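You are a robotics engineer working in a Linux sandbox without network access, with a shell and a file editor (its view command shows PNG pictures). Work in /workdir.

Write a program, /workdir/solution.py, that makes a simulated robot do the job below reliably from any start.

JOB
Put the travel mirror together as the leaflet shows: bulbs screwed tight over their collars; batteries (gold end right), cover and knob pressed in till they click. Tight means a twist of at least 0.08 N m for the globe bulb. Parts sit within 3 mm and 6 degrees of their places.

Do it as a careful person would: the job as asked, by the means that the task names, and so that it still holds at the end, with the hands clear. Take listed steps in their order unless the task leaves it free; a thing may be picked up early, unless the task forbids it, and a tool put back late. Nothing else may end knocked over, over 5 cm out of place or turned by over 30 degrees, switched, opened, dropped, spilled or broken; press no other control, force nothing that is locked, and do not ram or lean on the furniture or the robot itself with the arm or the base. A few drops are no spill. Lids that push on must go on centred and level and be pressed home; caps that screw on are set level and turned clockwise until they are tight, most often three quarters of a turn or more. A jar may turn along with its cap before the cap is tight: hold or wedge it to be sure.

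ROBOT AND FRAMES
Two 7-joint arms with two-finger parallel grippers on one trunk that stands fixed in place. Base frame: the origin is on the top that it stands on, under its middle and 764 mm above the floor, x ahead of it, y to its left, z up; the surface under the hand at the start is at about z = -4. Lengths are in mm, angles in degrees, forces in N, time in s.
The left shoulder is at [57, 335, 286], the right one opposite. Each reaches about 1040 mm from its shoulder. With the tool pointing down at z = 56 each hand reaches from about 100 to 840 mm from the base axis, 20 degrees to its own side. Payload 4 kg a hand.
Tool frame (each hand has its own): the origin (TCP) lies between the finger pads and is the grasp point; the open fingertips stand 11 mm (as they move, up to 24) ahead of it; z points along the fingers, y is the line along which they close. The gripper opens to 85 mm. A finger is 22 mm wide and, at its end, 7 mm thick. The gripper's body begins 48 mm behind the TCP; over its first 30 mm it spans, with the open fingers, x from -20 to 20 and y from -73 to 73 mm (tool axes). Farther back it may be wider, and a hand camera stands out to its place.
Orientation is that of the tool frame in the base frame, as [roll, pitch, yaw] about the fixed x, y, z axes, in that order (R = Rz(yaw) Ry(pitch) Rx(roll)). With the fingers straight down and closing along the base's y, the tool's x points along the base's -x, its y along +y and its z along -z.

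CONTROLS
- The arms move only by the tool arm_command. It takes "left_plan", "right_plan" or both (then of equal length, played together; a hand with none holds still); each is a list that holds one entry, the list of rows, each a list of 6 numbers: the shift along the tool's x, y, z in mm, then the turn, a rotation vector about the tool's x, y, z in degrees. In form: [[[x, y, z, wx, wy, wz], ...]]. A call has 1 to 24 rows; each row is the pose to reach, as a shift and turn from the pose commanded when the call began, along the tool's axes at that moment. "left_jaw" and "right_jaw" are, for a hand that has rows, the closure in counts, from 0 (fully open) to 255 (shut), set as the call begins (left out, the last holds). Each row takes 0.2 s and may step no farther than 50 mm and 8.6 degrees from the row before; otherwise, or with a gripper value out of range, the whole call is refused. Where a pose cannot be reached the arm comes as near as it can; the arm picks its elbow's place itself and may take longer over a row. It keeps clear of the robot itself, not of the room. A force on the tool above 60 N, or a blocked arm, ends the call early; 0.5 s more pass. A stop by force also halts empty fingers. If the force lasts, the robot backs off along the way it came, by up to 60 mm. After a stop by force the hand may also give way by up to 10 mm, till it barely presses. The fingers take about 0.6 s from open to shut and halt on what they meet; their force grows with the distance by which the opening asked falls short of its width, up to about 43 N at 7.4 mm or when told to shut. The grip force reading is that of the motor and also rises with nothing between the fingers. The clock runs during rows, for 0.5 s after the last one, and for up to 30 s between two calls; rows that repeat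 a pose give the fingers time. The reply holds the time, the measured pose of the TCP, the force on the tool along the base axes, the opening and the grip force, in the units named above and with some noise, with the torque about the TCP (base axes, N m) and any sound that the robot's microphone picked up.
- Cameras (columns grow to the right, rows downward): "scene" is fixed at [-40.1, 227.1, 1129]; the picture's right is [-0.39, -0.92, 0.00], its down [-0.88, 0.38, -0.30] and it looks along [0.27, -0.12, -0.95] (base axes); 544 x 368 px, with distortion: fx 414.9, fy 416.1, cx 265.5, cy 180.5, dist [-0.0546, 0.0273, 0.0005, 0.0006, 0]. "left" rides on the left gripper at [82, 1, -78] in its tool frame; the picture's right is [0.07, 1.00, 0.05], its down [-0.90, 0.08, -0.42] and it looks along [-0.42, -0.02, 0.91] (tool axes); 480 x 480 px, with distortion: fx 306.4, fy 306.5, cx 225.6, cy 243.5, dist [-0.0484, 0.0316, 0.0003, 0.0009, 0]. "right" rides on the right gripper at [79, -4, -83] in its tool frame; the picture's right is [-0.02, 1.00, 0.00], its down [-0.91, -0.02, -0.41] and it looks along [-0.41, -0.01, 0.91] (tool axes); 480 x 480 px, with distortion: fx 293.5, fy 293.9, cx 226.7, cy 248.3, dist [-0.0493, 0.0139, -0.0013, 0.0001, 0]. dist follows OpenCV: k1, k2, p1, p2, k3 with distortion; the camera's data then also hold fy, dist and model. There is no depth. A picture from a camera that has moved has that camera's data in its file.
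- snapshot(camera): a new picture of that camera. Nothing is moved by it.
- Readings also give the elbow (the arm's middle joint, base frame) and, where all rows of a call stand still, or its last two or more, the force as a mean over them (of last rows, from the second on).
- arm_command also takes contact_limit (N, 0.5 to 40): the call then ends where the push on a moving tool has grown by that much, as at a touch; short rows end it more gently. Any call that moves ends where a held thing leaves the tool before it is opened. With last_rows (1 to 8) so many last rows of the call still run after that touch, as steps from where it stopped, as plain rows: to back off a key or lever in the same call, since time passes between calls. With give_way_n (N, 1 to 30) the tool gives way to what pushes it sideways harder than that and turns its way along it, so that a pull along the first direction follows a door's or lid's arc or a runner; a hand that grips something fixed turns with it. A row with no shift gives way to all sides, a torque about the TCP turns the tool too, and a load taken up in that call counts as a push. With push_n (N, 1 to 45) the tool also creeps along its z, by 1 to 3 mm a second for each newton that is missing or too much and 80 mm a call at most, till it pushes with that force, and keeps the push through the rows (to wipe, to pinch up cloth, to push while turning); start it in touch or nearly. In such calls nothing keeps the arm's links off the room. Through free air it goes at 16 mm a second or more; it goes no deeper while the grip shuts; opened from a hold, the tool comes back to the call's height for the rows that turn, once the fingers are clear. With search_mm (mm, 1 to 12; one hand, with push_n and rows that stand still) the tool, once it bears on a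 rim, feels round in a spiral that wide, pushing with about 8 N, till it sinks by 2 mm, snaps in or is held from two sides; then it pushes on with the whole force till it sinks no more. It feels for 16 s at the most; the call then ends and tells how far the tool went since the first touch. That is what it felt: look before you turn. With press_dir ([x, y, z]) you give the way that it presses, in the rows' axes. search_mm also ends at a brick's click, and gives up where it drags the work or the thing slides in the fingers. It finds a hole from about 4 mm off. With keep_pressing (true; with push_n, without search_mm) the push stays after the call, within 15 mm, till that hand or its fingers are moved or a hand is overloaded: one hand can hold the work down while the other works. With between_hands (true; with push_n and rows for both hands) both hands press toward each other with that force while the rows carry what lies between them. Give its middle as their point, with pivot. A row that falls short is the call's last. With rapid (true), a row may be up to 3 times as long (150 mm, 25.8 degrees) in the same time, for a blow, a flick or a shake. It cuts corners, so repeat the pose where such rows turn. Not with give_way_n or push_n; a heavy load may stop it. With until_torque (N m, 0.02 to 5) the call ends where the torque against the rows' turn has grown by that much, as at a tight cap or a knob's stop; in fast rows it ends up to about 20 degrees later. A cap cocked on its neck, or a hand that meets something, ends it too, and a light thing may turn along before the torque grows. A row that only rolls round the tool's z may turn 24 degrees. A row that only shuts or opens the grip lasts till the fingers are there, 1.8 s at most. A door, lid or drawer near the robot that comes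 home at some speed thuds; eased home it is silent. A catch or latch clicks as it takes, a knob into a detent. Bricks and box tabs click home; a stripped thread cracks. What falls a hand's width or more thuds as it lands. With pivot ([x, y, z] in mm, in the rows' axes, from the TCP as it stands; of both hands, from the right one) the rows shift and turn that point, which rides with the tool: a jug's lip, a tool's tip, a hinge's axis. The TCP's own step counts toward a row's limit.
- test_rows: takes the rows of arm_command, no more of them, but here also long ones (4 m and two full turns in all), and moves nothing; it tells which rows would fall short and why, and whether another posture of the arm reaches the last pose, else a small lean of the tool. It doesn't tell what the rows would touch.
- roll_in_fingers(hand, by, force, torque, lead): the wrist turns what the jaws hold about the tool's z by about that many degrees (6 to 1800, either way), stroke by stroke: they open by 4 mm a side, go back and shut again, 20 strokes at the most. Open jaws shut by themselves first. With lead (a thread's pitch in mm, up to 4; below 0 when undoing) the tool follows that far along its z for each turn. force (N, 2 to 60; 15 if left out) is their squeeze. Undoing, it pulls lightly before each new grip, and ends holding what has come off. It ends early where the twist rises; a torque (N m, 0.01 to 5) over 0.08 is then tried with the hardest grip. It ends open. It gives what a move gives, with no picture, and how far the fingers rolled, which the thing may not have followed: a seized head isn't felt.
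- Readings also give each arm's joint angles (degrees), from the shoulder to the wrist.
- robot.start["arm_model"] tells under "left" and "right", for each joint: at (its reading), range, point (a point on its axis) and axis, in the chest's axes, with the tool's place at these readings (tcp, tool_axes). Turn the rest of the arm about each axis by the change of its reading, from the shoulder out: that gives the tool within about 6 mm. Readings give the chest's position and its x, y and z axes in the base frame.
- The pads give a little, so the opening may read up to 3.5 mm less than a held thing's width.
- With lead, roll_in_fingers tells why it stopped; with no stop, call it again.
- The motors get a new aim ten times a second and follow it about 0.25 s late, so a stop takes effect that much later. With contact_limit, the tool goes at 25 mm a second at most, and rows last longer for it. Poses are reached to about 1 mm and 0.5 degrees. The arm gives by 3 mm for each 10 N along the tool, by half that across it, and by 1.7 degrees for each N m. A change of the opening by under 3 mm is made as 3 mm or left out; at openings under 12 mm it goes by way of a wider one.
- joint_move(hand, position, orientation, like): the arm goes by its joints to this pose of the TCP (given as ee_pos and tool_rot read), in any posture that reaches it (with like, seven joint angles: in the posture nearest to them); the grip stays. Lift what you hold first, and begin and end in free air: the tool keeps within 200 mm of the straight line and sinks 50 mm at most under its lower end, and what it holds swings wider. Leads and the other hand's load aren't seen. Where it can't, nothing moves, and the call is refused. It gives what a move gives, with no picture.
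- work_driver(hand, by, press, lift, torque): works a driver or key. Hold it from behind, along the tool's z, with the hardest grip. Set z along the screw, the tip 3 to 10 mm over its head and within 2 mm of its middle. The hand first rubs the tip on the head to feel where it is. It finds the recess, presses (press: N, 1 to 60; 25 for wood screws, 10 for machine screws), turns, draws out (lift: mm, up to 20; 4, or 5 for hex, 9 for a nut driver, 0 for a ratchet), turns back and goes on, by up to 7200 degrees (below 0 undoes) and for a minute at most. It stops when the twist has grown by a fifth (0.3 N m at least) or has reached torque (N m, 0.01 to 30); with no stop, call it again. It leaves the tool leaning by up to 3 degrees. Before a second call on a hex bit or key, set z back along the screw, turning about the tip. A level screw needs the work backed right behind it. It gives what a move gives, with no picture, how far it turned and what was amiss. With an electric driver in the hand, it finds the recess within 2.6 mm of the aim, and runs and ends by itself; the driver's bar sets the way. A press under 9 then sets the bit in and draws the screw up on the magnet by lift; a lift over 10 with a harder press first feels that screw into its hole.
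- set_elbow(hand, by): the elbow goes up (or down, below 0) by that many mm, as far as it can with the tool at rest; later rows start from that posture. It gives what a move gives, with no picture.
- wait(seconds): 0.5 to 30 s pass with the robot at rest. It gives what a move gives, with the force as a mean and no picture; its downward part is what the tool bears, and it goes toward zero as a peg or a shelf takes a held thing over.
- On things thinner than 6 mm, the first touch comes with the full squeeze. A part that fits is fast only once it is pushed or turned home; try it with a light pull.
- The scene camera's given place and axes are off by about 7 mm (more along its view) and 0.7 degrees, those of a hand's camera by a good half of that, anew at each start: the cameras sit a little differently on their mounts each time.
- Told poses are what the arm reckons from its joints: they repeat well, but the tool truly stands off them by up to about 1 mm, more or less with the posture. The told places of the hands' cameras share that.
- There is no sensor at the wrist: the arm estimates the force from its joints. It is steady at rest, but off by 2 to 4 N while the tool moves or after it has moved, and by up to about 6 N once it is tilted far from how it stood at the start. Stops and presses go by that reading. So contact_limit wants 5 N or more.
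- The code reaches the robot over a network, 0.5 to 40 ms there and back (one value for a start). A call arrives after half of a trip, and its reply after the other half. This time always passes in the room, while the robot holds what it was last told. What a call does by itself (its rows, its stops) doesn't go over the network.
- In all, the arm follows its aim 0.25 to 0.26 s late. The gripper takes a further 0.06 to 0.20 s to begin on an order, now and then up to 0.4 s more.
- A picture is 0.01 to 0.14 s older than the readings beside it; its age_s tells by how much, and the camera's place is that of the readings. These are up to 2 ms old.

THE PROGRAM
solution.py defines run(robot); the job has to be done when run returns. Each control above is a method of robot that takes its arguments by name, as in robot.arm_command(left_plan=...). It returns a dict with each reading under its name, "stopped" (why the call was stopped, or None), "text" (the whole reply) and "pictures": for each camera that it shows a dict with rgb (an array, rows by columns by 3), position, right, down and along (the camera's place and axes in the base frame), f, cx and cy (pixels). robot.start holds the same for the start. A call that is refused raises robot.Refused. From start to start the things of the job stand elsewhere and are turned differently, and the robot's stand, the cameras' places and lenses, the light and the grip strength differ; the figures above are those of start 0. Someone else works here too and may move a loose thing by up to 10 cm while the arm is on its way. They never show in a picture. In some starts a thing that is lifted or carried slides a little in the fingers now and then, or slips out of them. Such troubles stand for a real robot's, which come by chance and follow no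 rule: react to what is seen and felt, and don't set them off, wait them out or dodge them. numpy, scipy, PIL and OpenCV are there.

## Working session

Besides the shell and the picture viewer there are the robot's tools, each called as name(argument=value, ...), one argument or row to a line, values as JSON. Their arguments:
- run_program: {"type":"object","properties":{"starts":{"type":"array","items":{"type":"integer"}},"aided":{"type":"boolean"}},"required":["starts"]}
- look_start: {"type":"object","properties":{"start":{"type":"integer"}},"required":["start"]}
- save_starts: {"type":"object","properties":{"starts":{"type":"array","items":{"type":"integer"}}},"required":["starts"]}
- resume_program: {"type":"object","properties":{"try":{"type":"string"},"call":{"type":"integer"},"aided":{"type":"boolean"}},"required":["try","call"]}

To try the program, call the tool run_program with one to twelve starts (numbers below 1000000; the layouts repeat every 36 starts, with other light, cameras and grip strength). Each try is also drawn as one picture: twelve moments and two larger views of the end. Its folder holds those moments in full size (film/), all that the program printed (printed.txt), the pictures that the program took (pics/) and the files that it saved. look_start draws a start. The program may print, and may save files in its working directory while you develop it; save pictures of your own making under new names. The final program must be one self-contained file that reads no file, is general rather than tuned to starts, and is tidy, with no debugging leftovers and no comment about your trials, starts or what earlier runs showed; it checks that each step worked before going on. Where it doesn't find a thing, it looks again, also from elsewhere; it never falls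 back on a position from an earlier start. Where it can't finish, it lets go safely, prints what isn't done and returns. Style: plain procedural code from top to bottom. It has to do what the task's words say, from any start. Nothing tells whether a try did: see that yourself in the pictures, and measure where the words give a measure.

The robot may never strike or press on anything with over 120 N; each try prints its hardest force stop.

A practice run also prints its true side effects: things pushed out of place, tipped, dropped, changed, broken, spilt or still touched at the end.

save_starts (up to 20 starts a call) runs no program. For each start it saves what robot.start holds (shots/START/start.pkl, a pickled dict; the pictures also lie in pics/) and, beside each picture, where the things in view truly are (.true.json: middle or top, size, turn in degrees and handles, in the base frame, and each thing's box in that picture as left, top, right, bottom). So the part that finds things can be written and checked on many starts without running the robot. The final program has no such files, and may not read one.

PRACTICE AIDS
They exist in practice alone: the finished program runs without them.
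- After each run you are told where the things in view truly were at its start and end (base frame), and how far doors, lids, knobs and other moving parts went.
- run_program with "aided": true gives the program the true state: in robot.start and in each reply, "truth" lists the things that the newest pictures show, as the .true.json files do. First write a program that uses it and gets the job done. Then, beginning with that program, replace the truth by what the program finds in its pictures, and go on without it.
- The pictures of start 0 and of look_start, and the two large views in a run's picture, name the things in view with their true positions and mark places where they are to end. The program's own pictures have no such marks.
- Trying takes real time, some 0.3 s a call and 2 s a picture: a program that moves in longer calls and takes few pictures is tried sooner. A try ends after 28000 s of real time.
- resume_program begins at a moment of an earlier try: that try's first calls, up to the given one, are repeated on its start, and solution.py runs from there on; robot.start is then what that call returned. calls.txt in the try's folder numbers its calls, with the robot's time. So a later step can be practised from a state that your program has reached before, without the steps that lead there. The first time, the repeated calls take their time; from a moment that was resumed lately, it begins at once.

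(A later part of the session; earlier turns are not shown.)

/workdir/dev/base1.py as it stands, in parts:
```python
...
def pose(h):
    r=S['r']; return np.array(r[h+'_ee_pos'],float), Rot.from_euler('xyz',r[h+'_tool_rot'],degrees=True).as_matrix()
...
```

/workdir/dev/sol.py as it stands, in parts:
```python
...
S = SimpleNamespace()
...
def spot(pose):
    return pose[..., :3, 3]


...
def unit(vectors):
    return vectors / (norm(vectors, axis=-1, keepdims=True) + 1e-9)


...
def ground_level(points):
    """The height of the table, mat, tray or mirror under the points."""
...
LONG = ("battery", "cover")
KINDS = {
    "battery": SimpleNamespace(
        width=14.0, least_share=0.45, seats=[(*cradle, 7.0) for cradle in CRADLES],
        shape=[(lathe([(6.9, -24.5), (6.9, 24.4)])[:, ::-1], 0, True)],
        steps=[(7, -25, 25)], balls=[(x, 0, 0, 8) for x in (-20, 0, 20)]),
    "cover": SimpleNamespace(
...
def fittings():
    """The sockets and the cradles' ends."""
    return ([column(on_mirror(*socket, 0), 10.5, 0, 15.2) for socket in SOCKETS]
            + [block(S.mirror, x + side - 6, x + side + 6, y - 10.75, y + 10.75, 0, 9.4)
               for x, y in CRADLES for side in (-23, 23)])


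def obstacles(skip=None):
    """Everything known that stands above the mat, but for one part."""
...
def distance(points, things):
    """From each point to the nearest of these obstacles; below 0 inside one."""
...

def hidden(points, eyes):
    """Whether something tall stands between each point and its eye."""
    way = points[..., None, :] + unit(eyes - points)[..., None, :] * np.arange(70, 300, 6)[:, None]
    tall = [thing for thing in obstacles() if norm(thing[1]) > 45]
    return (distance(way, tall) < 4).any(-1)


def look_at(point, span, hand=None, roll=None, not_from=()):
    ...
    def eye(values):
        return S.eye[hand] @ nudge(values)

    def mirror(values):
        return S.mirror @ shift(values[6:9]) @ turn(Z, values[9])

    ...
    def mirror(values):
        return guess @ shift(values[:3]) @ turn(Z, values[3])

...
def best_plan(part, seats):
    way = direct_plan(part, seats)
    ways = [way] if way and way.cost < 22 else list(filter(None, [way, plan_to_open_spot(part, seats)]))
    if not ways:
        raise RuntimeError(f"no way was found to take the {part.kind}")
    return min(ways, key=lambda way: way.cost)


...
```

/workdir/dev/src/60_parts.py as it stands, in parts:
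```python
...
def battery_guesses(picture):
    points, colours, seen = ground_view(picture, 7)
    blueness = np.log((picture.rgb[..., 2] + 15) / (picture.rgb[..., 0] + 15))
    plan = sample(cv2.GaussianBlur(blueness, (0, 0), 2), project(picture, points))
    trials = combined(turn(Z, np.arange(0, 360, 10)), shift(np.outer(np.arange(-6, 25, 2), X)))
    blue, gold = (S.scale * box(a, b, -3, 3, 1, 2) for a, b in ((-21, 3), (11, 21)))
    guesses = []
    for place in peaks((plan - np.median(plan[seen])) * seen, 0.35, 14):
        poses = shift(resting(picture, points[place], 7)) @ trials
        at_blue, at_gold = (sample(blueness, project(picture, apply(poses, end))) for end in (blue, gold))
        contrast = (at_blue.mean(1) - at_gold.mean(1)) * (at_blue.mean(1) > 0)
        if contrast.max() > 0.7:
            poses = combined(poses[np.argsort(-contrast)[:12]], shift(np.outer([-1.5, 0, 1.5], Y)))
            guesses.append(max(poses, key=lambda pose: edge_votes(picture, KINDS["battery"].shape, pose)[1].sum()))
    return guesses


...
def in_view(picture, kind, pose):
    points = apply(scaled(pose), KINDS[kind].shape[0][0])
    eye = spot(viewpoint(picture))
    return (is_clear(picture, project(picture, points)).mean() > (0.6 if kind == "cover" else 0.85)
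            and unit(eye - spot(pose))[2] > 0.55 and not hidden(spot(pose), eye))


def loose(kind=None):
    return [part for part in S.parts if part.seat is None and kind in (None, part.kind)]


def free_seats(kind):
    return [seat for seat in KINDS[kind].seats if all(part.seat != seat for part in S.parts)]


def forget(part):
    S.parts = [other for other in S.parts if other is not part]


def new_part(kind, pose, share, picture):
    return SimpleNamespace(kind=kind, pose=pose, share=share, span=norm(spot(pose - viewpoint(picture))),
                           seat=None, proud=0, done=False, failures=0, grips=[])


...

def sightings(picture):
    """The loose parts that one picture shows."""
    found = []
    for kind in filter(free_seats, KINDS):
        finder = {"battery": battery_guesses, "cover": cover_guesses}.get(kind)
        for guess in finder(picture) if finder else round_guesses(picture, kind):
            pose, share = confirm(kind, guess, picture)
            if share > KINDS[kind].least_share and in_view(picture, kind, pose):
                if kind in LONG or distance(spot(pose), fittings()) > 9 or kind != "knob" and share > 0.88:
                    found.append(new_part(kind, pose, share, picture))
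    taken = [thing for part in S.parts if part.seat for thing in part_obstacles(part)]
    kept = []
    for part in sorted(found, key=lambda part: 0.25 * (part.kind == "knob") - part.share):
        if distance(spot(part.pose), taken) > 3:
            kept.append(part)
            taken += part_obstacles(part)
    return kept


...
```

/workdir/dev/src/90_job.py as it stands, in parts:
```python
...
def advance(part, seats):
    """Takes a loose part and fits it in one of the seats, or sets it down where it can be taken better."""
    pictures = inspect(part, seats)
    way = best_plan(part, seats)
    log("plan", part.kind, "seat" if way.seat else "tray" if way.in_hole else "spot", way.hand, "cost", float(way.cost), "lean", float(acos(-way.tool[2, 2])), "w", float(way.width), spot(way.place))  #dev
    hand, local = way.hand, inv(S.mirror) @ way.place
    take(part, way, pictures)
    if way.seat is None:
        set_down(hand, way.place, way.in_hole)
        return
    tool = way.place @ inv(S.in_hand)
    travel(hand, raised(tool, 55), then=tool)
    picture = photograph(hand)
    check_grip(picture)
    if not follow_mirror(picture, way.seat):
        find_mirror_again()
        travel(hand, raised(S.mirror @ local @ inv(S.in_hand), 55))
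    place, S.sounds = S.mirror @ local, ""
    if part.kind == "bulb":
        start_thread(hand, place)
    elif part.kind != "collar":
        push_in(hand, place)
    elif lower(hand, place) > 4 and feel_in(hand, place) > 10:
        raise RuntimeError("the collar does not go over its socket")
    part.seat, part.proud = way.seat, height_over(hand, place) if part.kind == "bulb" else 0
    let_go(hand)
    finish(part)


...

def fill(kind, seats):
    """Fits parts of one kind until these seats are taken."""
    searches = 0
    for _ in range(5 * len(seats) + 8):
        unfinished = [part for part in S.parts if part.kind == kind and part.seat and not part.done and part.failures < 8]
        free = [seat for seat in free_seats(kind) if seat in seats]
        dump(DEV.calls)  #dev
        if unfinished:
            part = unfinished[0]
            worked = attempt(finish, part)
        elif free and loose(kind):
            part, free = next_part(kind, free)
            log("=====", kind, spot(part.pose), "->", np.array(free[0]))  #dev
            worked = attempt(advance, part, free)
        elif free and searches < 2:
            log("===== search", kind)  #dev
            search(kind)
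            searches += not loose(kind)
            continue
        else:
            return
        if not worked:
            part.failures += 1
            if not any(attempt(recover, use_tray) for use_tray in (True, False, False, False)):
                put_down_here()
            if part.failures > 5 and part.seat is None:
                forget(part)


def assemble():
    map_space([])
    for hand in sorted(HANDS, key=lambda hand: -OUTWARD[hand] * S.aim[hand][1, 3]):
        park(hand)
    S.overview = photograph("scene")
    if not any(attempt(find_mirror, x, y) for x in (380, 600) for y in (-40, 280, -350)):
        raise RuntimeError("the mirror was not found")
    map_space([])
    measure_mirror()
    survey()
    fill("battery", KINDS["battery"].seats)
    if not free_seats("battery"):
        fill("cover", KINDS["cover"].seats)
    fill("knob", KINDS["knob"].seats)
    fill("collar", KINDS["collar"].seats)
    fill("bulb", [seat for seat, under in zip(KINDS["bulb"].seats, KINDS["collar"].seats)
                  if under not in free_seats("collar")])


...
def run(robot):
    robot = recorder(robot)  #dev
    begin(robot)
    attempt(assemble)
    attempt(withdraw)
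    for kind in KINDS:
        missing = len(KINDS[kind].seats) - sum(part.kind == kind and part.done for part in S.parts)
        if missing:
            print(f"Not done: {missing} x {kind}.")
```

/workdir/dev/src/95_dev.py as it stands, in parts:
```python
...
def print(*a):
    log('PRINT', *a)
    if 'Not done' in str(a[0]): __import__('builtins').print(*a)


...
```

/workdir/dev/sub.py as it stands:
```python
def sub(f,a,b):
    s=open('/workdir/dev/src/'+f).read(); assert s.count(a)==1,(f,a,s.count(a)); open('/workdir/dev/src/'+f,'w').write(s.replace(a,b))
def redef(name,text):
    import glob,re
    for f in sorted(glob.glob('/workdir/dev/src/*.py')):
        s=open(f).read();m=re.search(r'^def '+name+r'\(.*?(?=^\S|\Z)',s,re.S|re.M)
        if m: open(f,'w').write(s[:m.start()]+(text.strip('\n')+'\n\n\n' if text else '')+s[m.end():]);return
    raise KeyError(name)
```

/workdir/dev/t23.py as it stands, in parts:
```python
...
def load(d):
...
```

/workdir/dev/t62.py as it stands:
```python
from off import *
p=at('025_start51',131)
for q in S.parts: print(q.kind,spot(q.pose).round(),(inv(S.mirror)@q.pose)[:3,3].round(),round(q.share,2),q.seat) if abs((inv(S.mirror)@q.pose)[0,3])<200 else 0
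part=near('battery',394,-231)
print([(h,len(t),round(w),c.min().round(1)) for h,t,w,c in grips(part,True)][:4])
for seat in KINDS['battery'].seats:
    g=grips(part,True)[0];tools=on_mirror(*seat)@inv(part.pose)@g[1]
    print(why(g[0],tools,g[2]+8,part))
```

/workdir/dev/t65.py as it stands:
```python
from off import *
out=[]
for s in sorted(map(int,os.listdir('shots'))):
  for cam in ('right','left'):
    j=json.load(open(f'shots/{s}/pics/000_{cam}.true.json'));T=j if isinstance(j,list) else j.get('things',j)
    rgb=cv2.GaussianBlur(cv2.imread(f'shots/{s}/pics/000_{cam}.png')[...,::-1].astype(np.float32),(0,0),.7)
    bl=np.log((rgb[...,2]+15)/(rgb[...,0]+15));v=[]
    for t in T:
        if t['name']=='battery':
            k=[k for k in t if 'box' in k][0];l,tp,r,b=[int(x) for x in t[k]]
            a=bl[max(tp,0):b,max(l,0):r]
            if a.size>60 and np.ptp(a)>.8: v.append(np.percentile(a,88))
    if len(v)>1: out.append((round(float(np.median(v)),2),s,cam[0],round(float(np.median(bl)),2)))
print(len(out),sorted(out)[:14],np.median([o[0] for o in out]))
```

```bash
cd /workdir; cat dev/src/30_arm.py dev/src/40_vision.py dev/src/95_dev.py; python3 -c "
import json;j=json.load(open('shots/118/pics/000_right.true.json'));print(j[:2] if isinstance(j,list) else j)"; sed -n 18,32p dev/src/60_parts.py
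```

```text
# ---------------------------------------------------------------- moving the arms

def measured(hand):
    pose = shift(S.reply[hand + "_ee_pos"])
    pose[:3, :3] = Rotation.from_euler("xyz", S.reply[hand + "_tool_rot"], degrees=True).as_matrix()
    return pose


def reading(hand, name):
    return np.asarray(S.reply[f"{hand}_{name}"], float)


def as_rows(start, poses):
    relative = inv(start) @ np.array(poses)
    turns = turn_vector(relative)
    for i in range(1, len(turns)):
        if norm(turns[i - 1]) > 120 and turns[i] @ turns[i - 1] < 0:
            turns[i] *= 1 - 360 / norm(turns[i])
    return [np.c_[spot(relative), turns].round(4).tolist()]


def steps_through(start, waypoints, step, angle):
    poses = []
    for goal in waypoints:
        offset, vector = spot(goal) - spot(start), turn_vector(inv(start) @ goal)
        count = int(max(norm(offset) / step, norm(vector) / angle)) + 1
        shares = np.arange(1, count + 1) / count
        poses += list(shift(np.outer(shares, offset)) @ start @ turn(vector, shares))
        start = goal
    return poses


def move(hand, *waypoints, opening=None, step=45.0, angle=8.4, rest=0, **options):
    """Goes straight from pose to pose. Returns why the robot stopped early, or None."""
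    poses = steps_through(S.aim[hand], waypoints or [S.aim[hand]], step, angle)
    poses += poses[-1:] * rest
    if opening is not None:
        options[hand + "_jaw"] = int(round(255 * (1 - min(opening, FULL_OPENING) / FULL_OPENING)))
    while poses:
        batch, poses = poses[:24], poses[24:]
        S.reply = S.robot.arm_command(**{hand + "_plan": as_rows(S.aim[hand], batch)}, **options)
        S.sounds += str(S.reply.get("heard") or "")
        stopped, short = S.reply["stopped"], "out of reach" in S.reply["text"]
        S.aim[hand] = measured(hand) if stopped or short else batch[-1]
        if "push_n" in options:
            S.aim[hand] = raised(measured(hand), -max(reading(hand, "force")[2], 0) / STIFFNESS)
        if S.held is not None and reading(hand, "opening") < 4:
            S.held.pose, S.held = shift([*spot(measured(hand))[:2], S.mirror[2, 3]]), None
            raise RuntimeError("the part slipped out of the fingers")
        if stopped and "left the tool" in stopped:
            poses = steps_through(S.aim[hand], batch[pose_gap(batch, S.aim[hand]).argmin():], step, angle) + poses
        elif stopped or short:
            return stopped or "out of reach"
    return None


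def free_move(hand, *waypoints, **options):
    """A move that should touch nothing."""
    stopped = move(hand, *waypoints, **options)
    if stopped:
        raise RuntimeError(f"the {hand} arm stopped: {stopped}")
    goal = S.aim[hand]
    if norm(spot(measured(hand)) - spot(goal)) > 1.5:
        S.aim[hand] = shift(spot(measured(hand)) - spot(goal)) @ goal
        move(hand, goal, step=10)


def arc(hand, start, goal, floor, extra_turns, inward=0, turning=(0, 1)):
    """Tool poses from over the start to over the goal, round the arm's own base and none under the floor.

    The way bends inward by that much, and the tool changes its orientation in that share of it.
    """
    ends = []
    for tool in (start, goal):
        arm = spot(tool) - S.shoulder[hand]
        bearing = atan2(arm[1], arm[0])
        local = turn(Z, -bearing) @ tool
        roll = turn_vector(inv(swing(-Z, local[:3, 2]) @ DOWN) @ local)[2]
        ends.append(np.r_[bearing, norm(arm[:2]), tool[2, 3], roll, local[:3, 2]])
    ends[1][3] += 360 * extra_turns

    def poses(count):
        shares = np.linspace(0, 1, count)
        bearing, radius, height = (ends[0] + np.outer(shares, ends[1] - ends[0])).T[:3]
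        attitude = (ends[0] + np.outer(np.interp(shares, turning, (0, 1)), ends[1] - ends[0]))[:, 3:]
        radius = np.maximum(radius - inward * np.sin(np.pi * shares), np.minimum(radius, 330))
        along = unit(attitude[:, 1:])
        wrist = np.c_[radius, 0 * radius, np.maximum(height, floor) - S.shoulder[hand][2]] - WRIST_TO_TCP * along
        limits = np.sqrt(np.maximum(np.array([[248], [729]]) ** 2 - dot(wrist[:, 1:], wrist[:, 1:]), 0))
        wrist[:, 0] = np.clip(wrist[:, 0], *limits)
        tools = shift(wrist + WRIST_TO_TCP * along) @ swing(-Z, along) @ DOWN @ turn(Z, attitude[:, 0])
        return shift(S.shoulder[hand]) @ turn(Z, bearing) @ tools

    changes = inv(poses(17)[:-1]) @ poses(17)[1:]
    return poses(2 + int(16 * max(norm(spot(changes), axis=1).max() / 43, norm(turn_vector(changes), axis=1).max() / 8)))


def routes(hand, goal, opening, extra_turns):
    """The three best ways to the goal: low, in reach, and clear for the arm and what it holds."""
    start, things = S.aim[hand], obstacles()

    def rooms(tools):
        middles, radii = robot_balls(hand, tools, opening)
        if S.held:
            balls = S.scale * np.array(KINDS[S.held.kind].balls, float)
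            middles = np.concatenate([middles, apply(tools @ S.in_hand, balls[:, :3])], 1)
            radii = np.r_[radii, balls[:, 3]]
        gaps = [S.unknown(middles) - 10] + [distance(middles, [thing]) for thing in things]
        return (gaps - radii).min((1, 2))

    ends = np.array([start, goal])
    at_ends = rooms(ends) - 2
    wanted = np.minimum(np.maximum(at_ends, rooms(raised(ends, 60)) - 2), 10)
    lowest = min(ends[:, 2, 3].max(), 140)
    found = []
    for rise in (0, 20, 45, 80, 130, 200, 280):
        for turning in ((0, 1), (0.3, 1), (0, 0.7)):
            for inward in (0, 100, -100):
                tools = arc(hand, start, goal, lowest + rise, extra_turns, inward, turning)
                legs = np.array(steps_through(start, tools[:1], 30, 9) + steps_through(goal, tools[-1:], 30, 9))
                lacking = np.r_[wanted - rooms(tools), np.minimum(at_ends, 3) - rooms(legs),
                                -12 - posture(hand, tools).spare.min()].clip(0).sum()
                found.append((lacking + rise / 20 + len(tools) / 10, lacking, tools))
            if min(way[1] for way in found) < 1:
                break
        if min(way[1] for way in found) < 1:
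            break
    return [tools for _, _, tools in sorted(found, key=lambda way: way[0])[:3]]


def travel(hand, goal, opening=None, then=None, may_unwind=True):
    """Takes the hand up, across and down to the goal, in a posture that can go on to `then`."""
    if S.working not in (None, hand):
        park(S.working)
    S.working = hand
    onward = [goal] if then is None else [goal, then]
    joints, posed = reading(hand, "joint angles"), posture(hand, goal)

    def final_roll(extra_turns):
        tools = arc(hand, S.aim[hand], goal, 0, extra_turns)
        rolls = np.unwrap(posture(hand, tools).joints[:, [4, 6]].sum(1), period=360)
        return abs(joints[4] + joints[6] + rolls[-1] - rolls[0] - posed.joints[4])

    objections = []
    for extra_turns in sorted((0, -1, 1), key=final_roll)[:2]:
        for tools in routes(hand, goal, max(reading(hand, "opening"), opening or 0), extra_turns):
            rows = as_rows(S.aim[hand], [*tools[:-1:len(tools) // 20 + 1], tools[-1], *onward])
            objections.append(S.robot.test_rows(**{hand + "_plan": rows})["text"])
            if "fall short" not in objections[-1]:
                free_move(hand, *tools, goal, opening=opening, rest=1)
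                sag = posed.elbow - reading(hand, "elbow")
                if norm(sag) > 210:
                    S.reply = S.robot.set_elbow(hand=hand, by=float(sag[2] - 8))
                return
    if not may_unwind or "would meet" in objections[0]:
        S.refused[hand].append(onward[-1])
        raise RuntimeError(f"the {hand} arm cannot get there")
    unwind(hand)
    travel(hand, goal, opening, then, False)


def easy_pose(hand, bearing):
    """A pose high over the table, with all joints well within their ranges."""
    return shift([*S.shoulder[hand][:2], 0]) @ turn(Z, bearing) @ shift([440, 0, 345]) @ DOWN


def unwind(hand):
    """Lifts the hand and brings the arm by its joints into its natural posture."""
    arm = spot(S.aim[hand]) - S.shoulder[hand]
    tool = easy_pose(hand, np.clip(atan2(arm[1], arm[0]), -45, 45))
    move(hand, arc(hand, S.aim[hand], tool, 300, 0)[0])
    S.reply = S.robot.joint_move(
        hand=hand, position=spot(tool).tolist(), like=posture(hand, tool).joints.tolist(),
        orientation=Rotation.from_matrix(tool[:3, :3]).as_euler("xyz", degrees=True).tolist())
    S.aim[hand] = measured(hand)


def park(hand):
    """Swings the arm out to its own side, high above everything."""
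    travel(hand, easy_pose(hand, 80 * OUTWARD[hand]))
    S.working = None


# ---------------------------------------------------------------- pictures

def camera_pose(shot):
    pose = shift(shot["position"])
    pose[:3, :3] = np.c_[shot["right"], shot["down"], shot["along"]]
    return pose


def photograph(camera):
    shot = S.robot.snapshot(camera=camera)["pictures"][camera]
    picture = SimpleNamespace(
        camera=camera, told=camera_pose(shot), distortion=np.array(shot.get("dist", [0] * 5), float),
        focal=np.array([shot["f"], shot.get("fy", shot["f"])]), centre=np.array([shot["cx"], shot["cy"]]),
        rgb=cv2.GaussianBlur(np.asarray(shot["rgb"], np.float32), (0, 0), 0.7))
    across, down = (cv2.Sobel(picture.rgb, cv2.CV_32F, k, 1 - k, ksize=5, scale=1 / 128) for k in (1, 0))
    picture.grain = np.dstack([(across ** 2 - down ** 2).mean(2), (2 * across * down).mean(2)])
    picture.grain /= (across ** 2 + down ** 2).mean(2)[..., None] + 5  # the edges' doubled directions
    picture.clear = np.zeros(picture.rgb.shape[:2], np.uint8)
    picture.clear[5:-5, 5:-5] = 1
    if camera in HANDS:
        picture.tool = picture.told @ inv(S.mount[camera])
        picture.opening = float(reading(camera, "opening"))
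        for side in (-1, 1):
            finger = finger_points(picture.opening, side)
            root = box(-19, 19, side * 12, side * 72, -62, -55)
            knuckle = finger[-6:] * [1.7, 1, 1]
            hide(picture, apply(picture.tool, finger))
            hide(picture, apply(picture.tool, np.r_[knuckle, root]))
    else:
        for hand in HANDS:
            joints = [S.shoulder[hand], reading(hand, "elbow"), posture(hand, S.aim[hand]).wrist, spot(S.aim[hand])]
            for link in zip(joints, joints[1:]):
                hide(picture, np.concatenate([circle(85, 0) + joint for joint in link]))
    return picture


def viewpoint(picture):
    """Where the camera truly stood."""
    return picture.told @ S.eye[picture.camera]


def through_lens(picture, points):
    """The pixels of points that are given in the camera's frame."""
    depth = np.maximum(points[..., 2], np.hypot(points[..., 0], points[..., 1]) / 1.7 + 1e-6)
    x, y = points[..., 0] / depth, points[..., 1] / depth
    k1, k2, p1, p2, k3 = picture.distortion
    r2 = x * x + y * y
    gain = 1 + r2 * (k1 + r2 * (k2 + r2 * k3))
    bent = [x * gain + 2 * p1 * x * y + p2 * (r2 + 2 * x * x), y * gain + p1 * (r2 + 2 * y * y) + 2 * p2 * x * y]
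    return np.stack(bent, -1) * picture.focal + picture.centre


def project(picture, points):
    return through_lens(picture, apply(inv(viewpoint(picture)), points))


def sample(image, pixels, method=cv2.INTER_LINEAR):
    """The image's values at any array of pixel positions; 0 outside it."""
    flat = pixels.reshape(-1, 2).astype(np.float32)
    padded = np.pad(flat, ((0, 512 - len(flat) % 512), (0, 0))).reshape(-1, 512, 2)
    values = cv2.remap(image, padded, None, method).reshape(-1, *image.shape[2:])
    return values[:len(flat)].reshape(pixels.shape[:-1] + image.shape[2:])


def is_clear(picture, pixels):
    return sample(picture.clear, pixels, cv2.INTER_NEAREST) > 0


def hide(picture, points):
    """Marks the pixels that a convex body covers."""
    hull = cv2.convexHull(project(picture, points).round().astype(np.int32))
    cv2.fillConvexPoly(picture.clear, hull, 0)
    cv2.polylines(picture.clear, [hull], True, 0, 7)


def without(picture, parts):
    """A copy of the picture in which these parts and the held one are masked out."""
    picture = SimpleNamespace(**{**vars(picture), "clear": picture.clear.copy()})
    for part in parts + [S.held] * bool(S.held):
        hide(picture, surface(part.kind, part.pose))
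    return picture


def outline(picture, shape, placing):
    """Points along the edges that a shape shows, their normals in the picture and their shades.

    A shape is a list of pieces (points, shade, solid). A solid piece is a convex body, any other
    a flat face that looks up. Shade is 1 if it is lighter than its surroundings, -1 if darker
    and 0 if that varies. `placing` takes the shape's frame to the camera's.
    """
    loops = []
    for points, shade, solid in shape:
        pixels = through_lens(picture, apply(placing, points))
        if not is_clear(picture, np.r_[pixels, [pixels.mean(0)]]).any():
            continue
        if solid:
            order = cv2.convexHull(pixels.astype(np.float32), returnPoints=False).ravel()
            loops.append((points[order], pixels[order], shade, solid))
        elif cv2.contourArea(pixels.astype(np.float32), True) < -20:
            loops.append((points[::-1], pixels[::-1], shade, solid))
    normals = [unit((np.roll(pixels, -1, 0) - pixels)[:, ::-1] * [1, -1]) for _, pixels, _, _ in loops]
    found = [np.zeros((0, 6))]
    for k, (points, pixels, shade, solid) in enumerate(loops):
        lengths = np.r_[0, np.cumsum(norm(np.roll(pixels, -1, 0) - pixels, axis=1))]
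        along = np.interp(np.arange(1, lengths[-1], max(2, lengths[-1] / 250)), lengths, np.arange(len(lengths)))
        side, share = along.astype(int), (along % 1)[:, None]
        spots = points[side] * (1 - share) + np.roll(points, -1, 0)[side] * share
        seen = apply(placing, spots)
        at = through_lens(picture, seen)
        shown = is_clear(picture, at)
        for other, (rim, corners, _, other_solid) in enumerate(loops):
            if solid and other_solid and other != k:
                beyond = (at + 1.5 * normals[k][side]) @ normals[other].T - dot(corners, normals[other])
                in_front = norm(seen, axis=1) < norm(apply(placing, rim), axis=1).mean() - 12
                shown &= (beyond.max(1) > 1) | (in_front & (shade == 0))
        found.append(np.c_[spots, normals[k][side], np.full(len(side), shade)][shown])
    found = np.concatenate(found)
    return found[:, :3], found[:, 3:5], found[:, 5]


def nearest_edges(picture, pixels, normals, shades, reach):
    """Offset and strength of the best edge within reach along each normal."""
    offsets = np.arange(-reach - 1, reach + 1.01, 0.5)
    line = pixels[:, None] + offsets[:, None] * normals[:, None]
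    beside = normals[:, None, ::-1] * [1, -1]
    profile = sum(sample(picture.rgb, line + side * beside, cv2.INTER_CUBIC) for side in (-1, 0, 1)) / 3
    change = profile[:, 2:] - profile[:, :-2]
    slope = np.where(shades[:, None] == 0, np.sqrt((change ** 2).mean(2)), -shades[:, None] * change.mean(2))
    before, here, after, offsets = slope[:, :-2], slope[:, 1:-1], slope[:, 2:], offsets[2:-2]
    peaks = np.maximum(here, 0) * (here >= before) * (here >= after)
    best = np.arange(len(pixels)), np.argmax(peaks / (1 + 2 * (offsets / reach) ** 2), axis=1)
    curve = np.minimum(before - 2 * here + after, -1e-6)
    return offsets[best[1]] + np.clip((before - after) / curve, -1, 1)[best] / 4, peaks[best]


def fit(views, spreads, reaches):
    """Finds the parameters, starting from 0, that lay the shapes' outlines on the pictures' edges.

    A view is (picture, shape, placing), with placing a function of the parameters. Returns the
    parameters and, for each view, the share of the outline that lies on an edge.
    """
    spreads = np.r_[spreads, 0.3]  # the last parameter is the glare that widens light things
    values, shares = np.zeros(len(spreads)), np.zeros(len(views))
    for reach in reaches:
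        misses, slopes, strengths, owners = [], [], [], []
        for k, (picture, shape, placing) in enumerate(views):
            points, normals, shades = outline(picture, shape, placing(values))
            if len(points) < 12:
                continue
            placings = np.array([placing(values + little) for little in np.diag(spreads * 1e-3)])
            pixels = through_lens(picture, apply(placings, points))
            offsets, strength = nearest_edges(picture, pixels[-1], normals, shades, reach)
            misses.append(offsets - shades * values[-1])
            slopes.append(np.c_[dot(pixels[:-1] - pixels[-1], normals).T / 1e-3, shades * spreads[-1]])
            strengths.append(strength)
            owners.append(np.full(len(points), k))
        if not misses:
            return values, 0 * shares
        miss, slope, strength, owner = map(np.concatenate, (misses, slopes, strengths, owners))
        change = np.zeros(len(values))
        for width in np.geomspace(reach, reach / 6, 8):
            weight = np.clip(strength / 6 - 0.3, 0, 1) / (1 + ((miss - slope @ change) / width) ** 2)
            change = np.linalg.solve(slope.T @ (slope * weight[:, None]) + np.eye(len(values)),
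                                     slope.T @ (weight * miss) - values / spreads)
        values = values + change * spreads
        on_edge = (abs(miss - slope @ change) < 0.9) & (strength > 2.5)
        shares = np.array([on_edge[owner == k].sum() / max((owner == k).sum(), 1) for k in range(len(views))])
    return values, shares




import pickle, time, copy
np.set_printoptions(precision=2, suppress=True, linewidth=250)
DEV = SimpleNamespace(file=None, calls=0, pics=[], t0=time.time())


def log(*a):
    line = ' '.join(' '.join(f'{x:.2f}' if isinstance(x, float) else str(x) for x in a).split())
    if DEV.file: DEV.file.write(line + '\n')
    elif getattr(DEV, 'echo', 0): __import__('builtins').print(line)


def print(*a):
    log('PRINT', *a)
    if 'Not done' in str(a[0]): __import__('builtins').print(*a)


def off_truth(kind, pose):
    name = {'battery': 'battery', 'cover': 'battery cover', 'knob': 'dimmer knob', 'collar': 'chrome collar', 'bulb': 'globe bulb'}[kind]
    c = spot(pose) - (8 * S.scale * pose[:3, 2] if kind == 'bulb' else 0)
    T = [t for t in getattr(DEV, 'truth', None) or [] if t['name'] == name]
    if not T: return ''
    t = min(T, key=lambda t: norm(c - t['centre']))
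    return f"TRUE err {(c - t['centre']).round(1)} tilt {t['tilt']}"


def dump(name, **extra):
    def light(v):
        if isinstance(v, SimpleNamespace) and hasattr(v, 'rgb'): return ('pic', v.number)
        if isinstance(v, list) and v and isinstance(v[0], SimpleNamespace) and hasattr(v[0], 'rgb'): return [light(x) for x in v]
        return v
    if DEV.file:
        pickle.dump({k: light(v) for k, v in {**vars(S), **extra}.items() if k not in ('robot', 'unknown')}, open(f'st_{name}.pkl', 'wb'))


_photograph = photograph


def photograph(camera):
    p = _photograph(camera)
    p.number = DEV.calls
    if DEV.file:
        state = {k: v for k, v in vars(S).items() if k not in ('robot', 'unknown', 'dark', 'pictures', 'overview')}
        state['reply'] = {k: v for k, v in S.reply.items() if k not in ('pictures', 'text')}
        pickle.dump((p.number, camera, state, DEV.truth), DEV.rec); DEV.rec.flush()
    return p


def recorder(robot):
    DEV.file = open('log.txt', 'w', buffering=1)
    DEV.rec = open('rec.pkl', 'wb')

    def wrap(name):
        def call(**kw):
            try:
                r = getattr(robot, name)(**kw)
            except robot.Refused as e:
                DEV.calls += 1
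                log(f'#{DEV.calls}', name, 'REFUSED', e)
                raise
            DEV.calls += 1
            if name == 'snapshot':
                DEV.truth = r.get('truth')
                log(f'#{DEV.calls} snapshot', kw['camera'])
            elif name == 'test_rows':
                if 'fall short' in r['text']: log(f'#{DEV.calls} test', r['text'][:260])
            else:
                h = kw.get('hand') or ('left' if 'left_plan' in kw else 'right' if 'right_plan' in kw else S.working or 'left')
                extra = [l[:170] for l in r['text'].split('\n') if not l.startswith(('t:', 'left_', 'right_', 'chest', 'stopped', 'truth')) and 'joints allow' not in l]
                opts = {k.replace(h + '_', ''): (len(v[0]) if k.endswith('plan') else np.round(v, 1).tolist()) for k, v in kw.items() if k not in ('hand',)}
                log(f'#{DEV.calls} t{r["t"]:.0f}', name[:3], h[0], ','.join(f'{k[:4]}={v}' for k, v in opts.items()), 'p', r[h + '_ee_pos'], 'F', np.round(r[h + '_force']).astype(int),
                    'Tz', r[h + '_torque'][2], 'op', f'{r[h + "_opening"]:.1f}/{r[h + "_grip_force"]:.0f}', 'j', np.round(r[h + '_joint angles']).astype(int), (r['stopped'] or '')[:150], *extra)
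            return r
        return call
    names = 'arm_command snapshot test_rows joint_move roll_in_fingers set_elbow wait'.split()
    return SimpleNamespace(start=robot.start, Refused=robot.Refused, **{n: wrap(n) for n in names})


def crashed(e):
    import traceback
    if not isinstance(e, (RuntimeError, S.robot.Refused)):
        log('CRASH', ' | '.join(f'{f.name}:{f.lineno} {f.line}' for f in traceback.extract_tb(e.__traceback__)[1:]), repr(e))
        DEV.crashes = getattr(DEV, 'crashes', 0) + 1
        __import__('builtins').print('CRASH', repr(e)[:100])
        if DEV.crashes > 2: raise SystemExit
{'time_s': 0.0, 'things': [{'name': 'travel mirror', 'centre': [294.0, 143.0, 20.0], 'size': [317.0, 268.0, 38.0], 'yaw': -90.0, 'tilt': 0, 'foot_top_z': [1.0, 38.0], 'box': [259, -28, 484, 223]}, {'name': 'chrome collar', 'centre': [253.0, -79.0, 9.0], 'size': [34.0, 34.0, 16.0], 'yaw': -90.0, 'tilt': 0, 'foot_top_z': [1.0, 16.0], 'box': [203, 22, 235, 59]}, {'name': 'chrome collar', 'centre': [253.0, -147.0, 9.0], 'size': [34.0, 34.0, 16.0], 'yaw': -90.0, 'tilt': 0, 'foot_top_z': [1.0, 16.0], 'box': [142, 18, 176, 54]}, {'name': 'chrome collar', 'centre': [47.0, -225.0, 0.0], 'size': [34.0, 34.0, 16.0], 'yaw': 76.0, 'tilt': 0, 'foot_top_z': [-8.0, 7.0]}, {'name': 'chrome collar', 'centre': [274.0, -296.0, 5.0], 'size': [34.0, 34.0, 16.0], 'yaw': -36.0, 'tilt': 19, 'foot_top_z': [-10.0, 20.0], 'box': [19, 34, 52, 67]}, {'name': 'chrome collar', 'centre': [185.0, -146.0, 9.0], 'size': [34.0, 34.0, 16.0], 'yaw': -90.0, 'tilt': 0, 'foot_top_z': [1.0, 16.0], 'box': [147, -25, 174, -16]}, {'name': 'chrome collar', 'centre': [185.0, -214.0, 9.0], 'size': [34.0, 34.0, 16.0], 'yaw': -90.0, 'tilt': 0, 'foot_top_z': [1.0, 16.0], 'box': [90, -25, 109, -20]}, {'name': 'globe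 bulb', 'centre': [285.0, 515.0, 21.0], 'size': [40.0, 40.0, 56.0], 'yaw': -50.0, 'tilt': 90, 'foot_top_z': [-7.0, 48.0]}, {'name': 'globe bulb', 'centre': [415.0, 460.0, 31.0], 'size': [40.0, 40.0, 56.0], 'yaw': -90.0, 'tilt': 0, 'foot_top_z': [4.0, 59.0]}, {'name': 'globe bulb', 'centre': [469.0, 382.0, 21.0], 'size': [40.0, 40.0, 56.0], 'yaw': 135.0, 'tilt': 90, 'foot_top_z': [-4.0, 45.0]}, {'name': 'globe bulb', 'centre': [341.0, 460.0, 31.0], 'size': [40.0, 40.0, 56.0], 'yaw': -90.0, 'tilt': 0, 'foot_top_z': [4.0, 59.0]}, {'name': 'globe bulb', 'centre': [374.0, 547.0, 21.0], 'size': [40.0, 40.0, 56.0], 'yaw': 51.0, 'tilt': 90, 'foot_top_z': [-7.0, 48.0]}, {'name': 'globe bulb', 'centre': [427.0, 519.0, 17.0], 'size': [40.0, 40.0, 56.0], 'yaw': 131.0, 'tilt': 67, 'foot_top_z': [-16.0, 50.0]}, {'name': 'battery', 'centre': [338.0, -79.0, 8.0], 'size': [50.0, 14.0, 14.0], 'yaw': 0.0, 'tilt': 8, 'foot_top_z': [0.0, 16.0], 'box': [208, 98, 222, 142]}, {'name': 'battery', 'centre': [337.0, -129.0, 8.0], 'size': [50.0, 14.0, 14.0], 'yaw': 180.0, 'tilt': 8, 'foot_top_z': [0.0, 16.0], 'box': [168, 95, 181, 139]}, {'name': 'battery', 'centre': [366.0, -289.0, 6.0], 'size': [50.0, 14.0, 14.0], 'yaw': -81.0, 'tilt': 28, 'foot_top_z': [-10.0, 23.0], 'box': [35, 125, 70, 139]}]}
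    """The grid places of the highest local maxima."""
    score = score.astype(np.float32)
    places = np.argwhere((score > least) & (score == cv2.dilate(score, np.ones((9, 9), np.uint8))))
    return sorted(map(tuple, places), key=lambda place: -score[place])[:most]


def resting(picture, point, height):
    """Where the line of sight through the point passes that high over the ground."""
    eye = spot(viewpoint(picture))
    levels = S.kit[2, 3] + S.scale * np.array([0, TRAY_LEVEL, MAT_LEVEL, TABLE_LEVEL])
    points = eye + np.outer((levels + height * S.scale - eye[2]) / (point[2] - eye[2]), point - eye)
    return points[np.argmax(ground_level(points) >= levels - 0.1)]


def ground_view(picture, height):
```

```bash
cd /workdir; export OMP_NUM_THREADS=1; sed -i "s/if t\['name'\]=='battery':/if t['name']=='battery' and 'box' in t:/" dev/t65.py; python3 dev/t65.py; python3 dev/t62.py; cat dev/sub.py; cat dev/sum.sh
```

```text
101 [(0.23, 111, 'l', -0.27), (0.26, 61, 'l', -0.21), (0.3, 135, 'r', -0.41), (0.31, 133, 'l', -0.39), (0.33, 121, 'r', -0.36), (0.38, 137, 'r', -0.32), (0.38, 147, 'r', -0.34), (0.39, 8, 'r', -0.27), (0.39, 13, 'r', -0.33), (0.39, 105, 'r', -0.38), (0.39, 116, 'r', -0.28), (0.4, 9, 'r', -0.37), (0.4, 152, 'r', -0.47), (0.41, 127, 'r', -0.26)] 0.57
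cover [240. 130.  20.] [ -32. -126.   -3.] 0.85 None
knob [600. -34.   0.] [114. 242. -23.] 0.8 None
bulb [497. 275.  21.] [-189.  125.   -2.] 0.88 None
[('right', 1, 14, np.float64(0.1)), ('right', 2, 14, np.float64(0.4)), ('right', 2, 14, np.float64(0.7)), ('right', 1, 14, np.float64(1.1))]
['sp37 j7 18 room -3.7@39 above 2.9 doubt 38']
['sp41 j7 20 room -3.4@39 above 2.9 doubt 38']
['sp46 j7 22 room -3.1@39 above 2.9 doubt 38']
['sp52 j7 25 room -2.9@39 above 2.9 doubt 38']
def sub(f,a,b):
    s=open('/workdir/dev/src/'+f).read(); assert s.count(a)==1,(f,a,s.count(a)); open('/workdir/dev/src/'+f,'w').write(s.replace(a,b))
def redef(name,text):
    import glob,re
    for f in sorted(glob.glob('/workdir/dev/src/*.py')):
        s=open(f).read();m=re.search(r'^def '+name+r'\(.*?(?=^\S|\Z)',s,re.S|re.M)
        if m: open(f,'w').write(s[:m.start()]+(text.strip('\n')+'\n\n\n' if text else '')+s[m.end():]);return
    raise KeyError(name)
#!/bin/bash
# short summary of a run's log
for d in "$@"; do echo "## $d"; grep -n "=====\|PRINT\|^plan\|CRASH\| joi " /workdir/runs/$d/log.txt | sed -E -e 's/===== ([a-z]{3})[a-z]* \[ *(-?[0-9]+)[.0-9]* +(-?[0-9]+).*/\1(\2,\3)/' -e 's/^[0-9]+:plan [a-z]+ ([a-z]+) (.)[a-z]+ cost ([0-9]+).* lean ([0-9]+).* w ([0-9]+).*/\1-\2c\3l\4/' -e 's/PRINT Trouble: (.*)/<<\1>>/' -e 's/^([0-9]+):#.* joi .*/J/' | cut -c1-${W:-110} | tr '\n' ' '; echo; done
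```

```bash
cd /workdir/dev; export OMP_NUM_THREADS=1; rm -rf src_bak4; cp -r src src_bak4; cat > /tmp/e.py <<'EOF'
from sub import *
sub('60_parts.py','(at_blue.mean(1) > 0)','(at_blue.mean(1) > -0.1)')
redef('hidden','''
def hidden(points, eyes):
    """Whether something tall stands between each point and its eye."""
    way = points[..., None, :] + unit(eyes - points)[..., None, :] * np.arange(16, 300, 6)[:, None]
    tall = [(frame, half, radius) for frame, half, radius in obstacles() if abs(frame[2, :3]) @ half > 35]
    return (distance(way, tall) < 4).any(-1)
''')
sub('60_parts.py','''            if share > KINDS[kind].least_share and in_view(picture, kind, pose):
                if kind in LONG or distance(spot(pose), fittings()) > 9 or kind != "knob" and share > 0.88:
                    found.append(new_part(kind, pose, share, picture))
''','''            if is_credible(kind, pose, share) and in_view(picture, kind, pose):
                found.append(new_part(kind, pose, share, picture))
''')
sub('60_parts.py','''def sightings(picture):''','''def is_credible(kind, pose, share):
    """Whether a fitted outline is that of a part, and not an edge or a fitting of the mirror."""
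    if share <= KINDS[kind].least_share or pose[2, 3] < ground_level(spot(pose)) and kind == "cover":
        return False
    return kind in LONG or distance(spot(pose), fittings()) > 9 or kind != "knob" and share > 0.88


def sightings(picture):''')
sub('60_parts.py','''def new_part(''','''def forget_surplus(wanted):
    """Forgets the most doubtful loose parts where more were seen than the mirror takes."""
    for kind in KINDS:
        ranked = sorted(loose(kind), key=lambda part: (part is not wanted, -part.share))
        for part in ranked[len(free_seats(kind)):]:
            forget(part)


def new_part(''')
sub('90_job.py','''    way = best_plan(part, seats)
''','''    if part.failures > 1:
        forget_surplus(part)
    way = best_plan(part, seats)
''')
sub('90_job.py','''    fill("battery", KINDS["battery"].seats)
    if not free_seats("battery"):
        fill("cover", KINDS["cover"].seats)
    fill("knob", KINDS["knob"].seats)
    fill("collar", KINDS["collar"].seats)
    fill("bulb", [seat for seat, under in zip(KINDS["bulb"].seats, KINDS["collar"].seats)
                  if under not in free_seats("collar")])
''','''    for kind in KINDS:
        fill(kind)
        if missing(kind):
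            raise RuntimeError(f"a {kind} could not be fitted")
''')
sub('90_job.py','''def fill(kind, seats):
    """Fits parts of one kind until these seats are taken."""
    searches = 0
    for _ in range(5 * len(seats) + 8):
        unfinished = [part for part in S.parts if part.kind == kind and part.seat and not part.done and part.failures < 8]
        free = [seat for seat in free_seats(kind) if seat in seats]
''','''def missing(kind):
    return len(KINDS[kind].seats) - sum(part.kind == kind and part.done for part in S.parts)


def fill(kind):
    """Fits parts of one kind until their seats are taken."""
    searches = 0
    for _ in range(5 * len(KINDS[kind].seats) + 12):
        unfinished = [part for part in S.parts if part.seat and not part.done and part.failures < 8]
        free = free_seats(kind)
''')
sub('90_job.py','''    for kind in KINDS:
        missing = len(KINDS[kind].seats) - sum(part.kind == kind and part.done for part in S.parts)
        if missing:
            print(f"Not done: {missing} x {kind}.")
''','''    for kind in filter(missing, KINDS):
        print(f"Not done: {missing(kind)} x {kind}.")
''')
EOF
PYTHONPATH=. python3 /tmp/e.py; cd ..; python3 dev/build.py lib; ls dev/*.py | tr '\n' ' '; ls runs | tr '\n' ' '; du -sh runs; df -h . | tail -1; cat dev/build.py
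```

```text
1996 lines
dev/base0.py dev/base1.py dev/build.py dev/g0.py dev/mont.py dev/names.py dev/off.py dev/pk.py dev/sh2.py dev/show.py dev/sol.py dev/sub.py dev/t1.py dev/t10.py dev/t11.py dev/t12.py dev/t13.py dev/t14.py dev/t15.py dev/t16.py dev/t17.py dev/t18.py dev/t19.py dev/t2.py dev/t20.py dev/t21.py dev/t22.py dev/t23.py dev/t3.py dev/t30.py dev/t31.py dev/t32.py dev/t33.py dev/t34.py dev/t35.py dev/t36.py dev/t37.py dev/t38.py dev/t39.py dev/t4.py dev/t40.py dev/t41.py dev/t42.py dev/t43.py dev/t44.py dev/t45.py dev/t5.py dev/t50.py dev/t51.py dev/t52.py dev/t53.py dev/t54.py dev/t55.py dev/t56.py dev/t57.py dev/t58.py dev/t59.py dev/t6.py dev/t60.py dev/t61.py dev/t62.py dev/t63.py dev/t64.py dev/t65.py dev/t7.py dev/t8.py dev/t9.py dev/x1.py 002_start1 005_start0 006_start0 007_start0 008_start0 009_start0 010_start0 010_start2 010_start3 010_start4 011_start0 012_start1 012_start10 012_start18 012_start25 012_start6 012_start9 013_start25 014_start0 014_start1 014_start10 014_start18 014_start23 014_start28 014_start31 014_start33 014_start6 014_start9 015_start0 016_start0 017_start36 017_start37 017_start41 017_start42 017_start45 017_start46 017_start54 017_start59 017_start61 017_start64 017_start67 017_start69 018_start42 018_start7 018_start8 019_start42 019_start61 019_start7 019_start8 020_start7 021_start11 021_start12 021_start13 021_start14 021_start15 021_start16 021_start17 021_start19 021_start20 021_start42 021_start61 021_start8 025_start21 025_start22 025_start24 025_start26 025_start27 025_start29 025_start30 025_start32 025_start34 025_start35 025_start38 025_start51 2.7G	runs
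/dev/vda        252G  4.5G   77G   6% /
import glob,sys,re
final='final' in sys.argv
extra=[a for a in sys.argv[1:] if a.endswith('.py')]
src=''.join(open(f).read() for f in sorted(glob.glob('/workdir/dev/src/*.py')) if not(final and 'dev.py' in f))
if final: src=''.join(l for l in src.splitlines(True) if not l.rstrip().endswith('#dev')).rstrip()+'\n'
else: open('/workdir/dev/sol.py','w').write(src)
if 'lib' not in sys.argv: open('/workdir/solution.py','w').write(src+''.join(open(f).read() for f in extra))
compile(src,'s','exec'); print(len(src.splitlines()),'lines')
```

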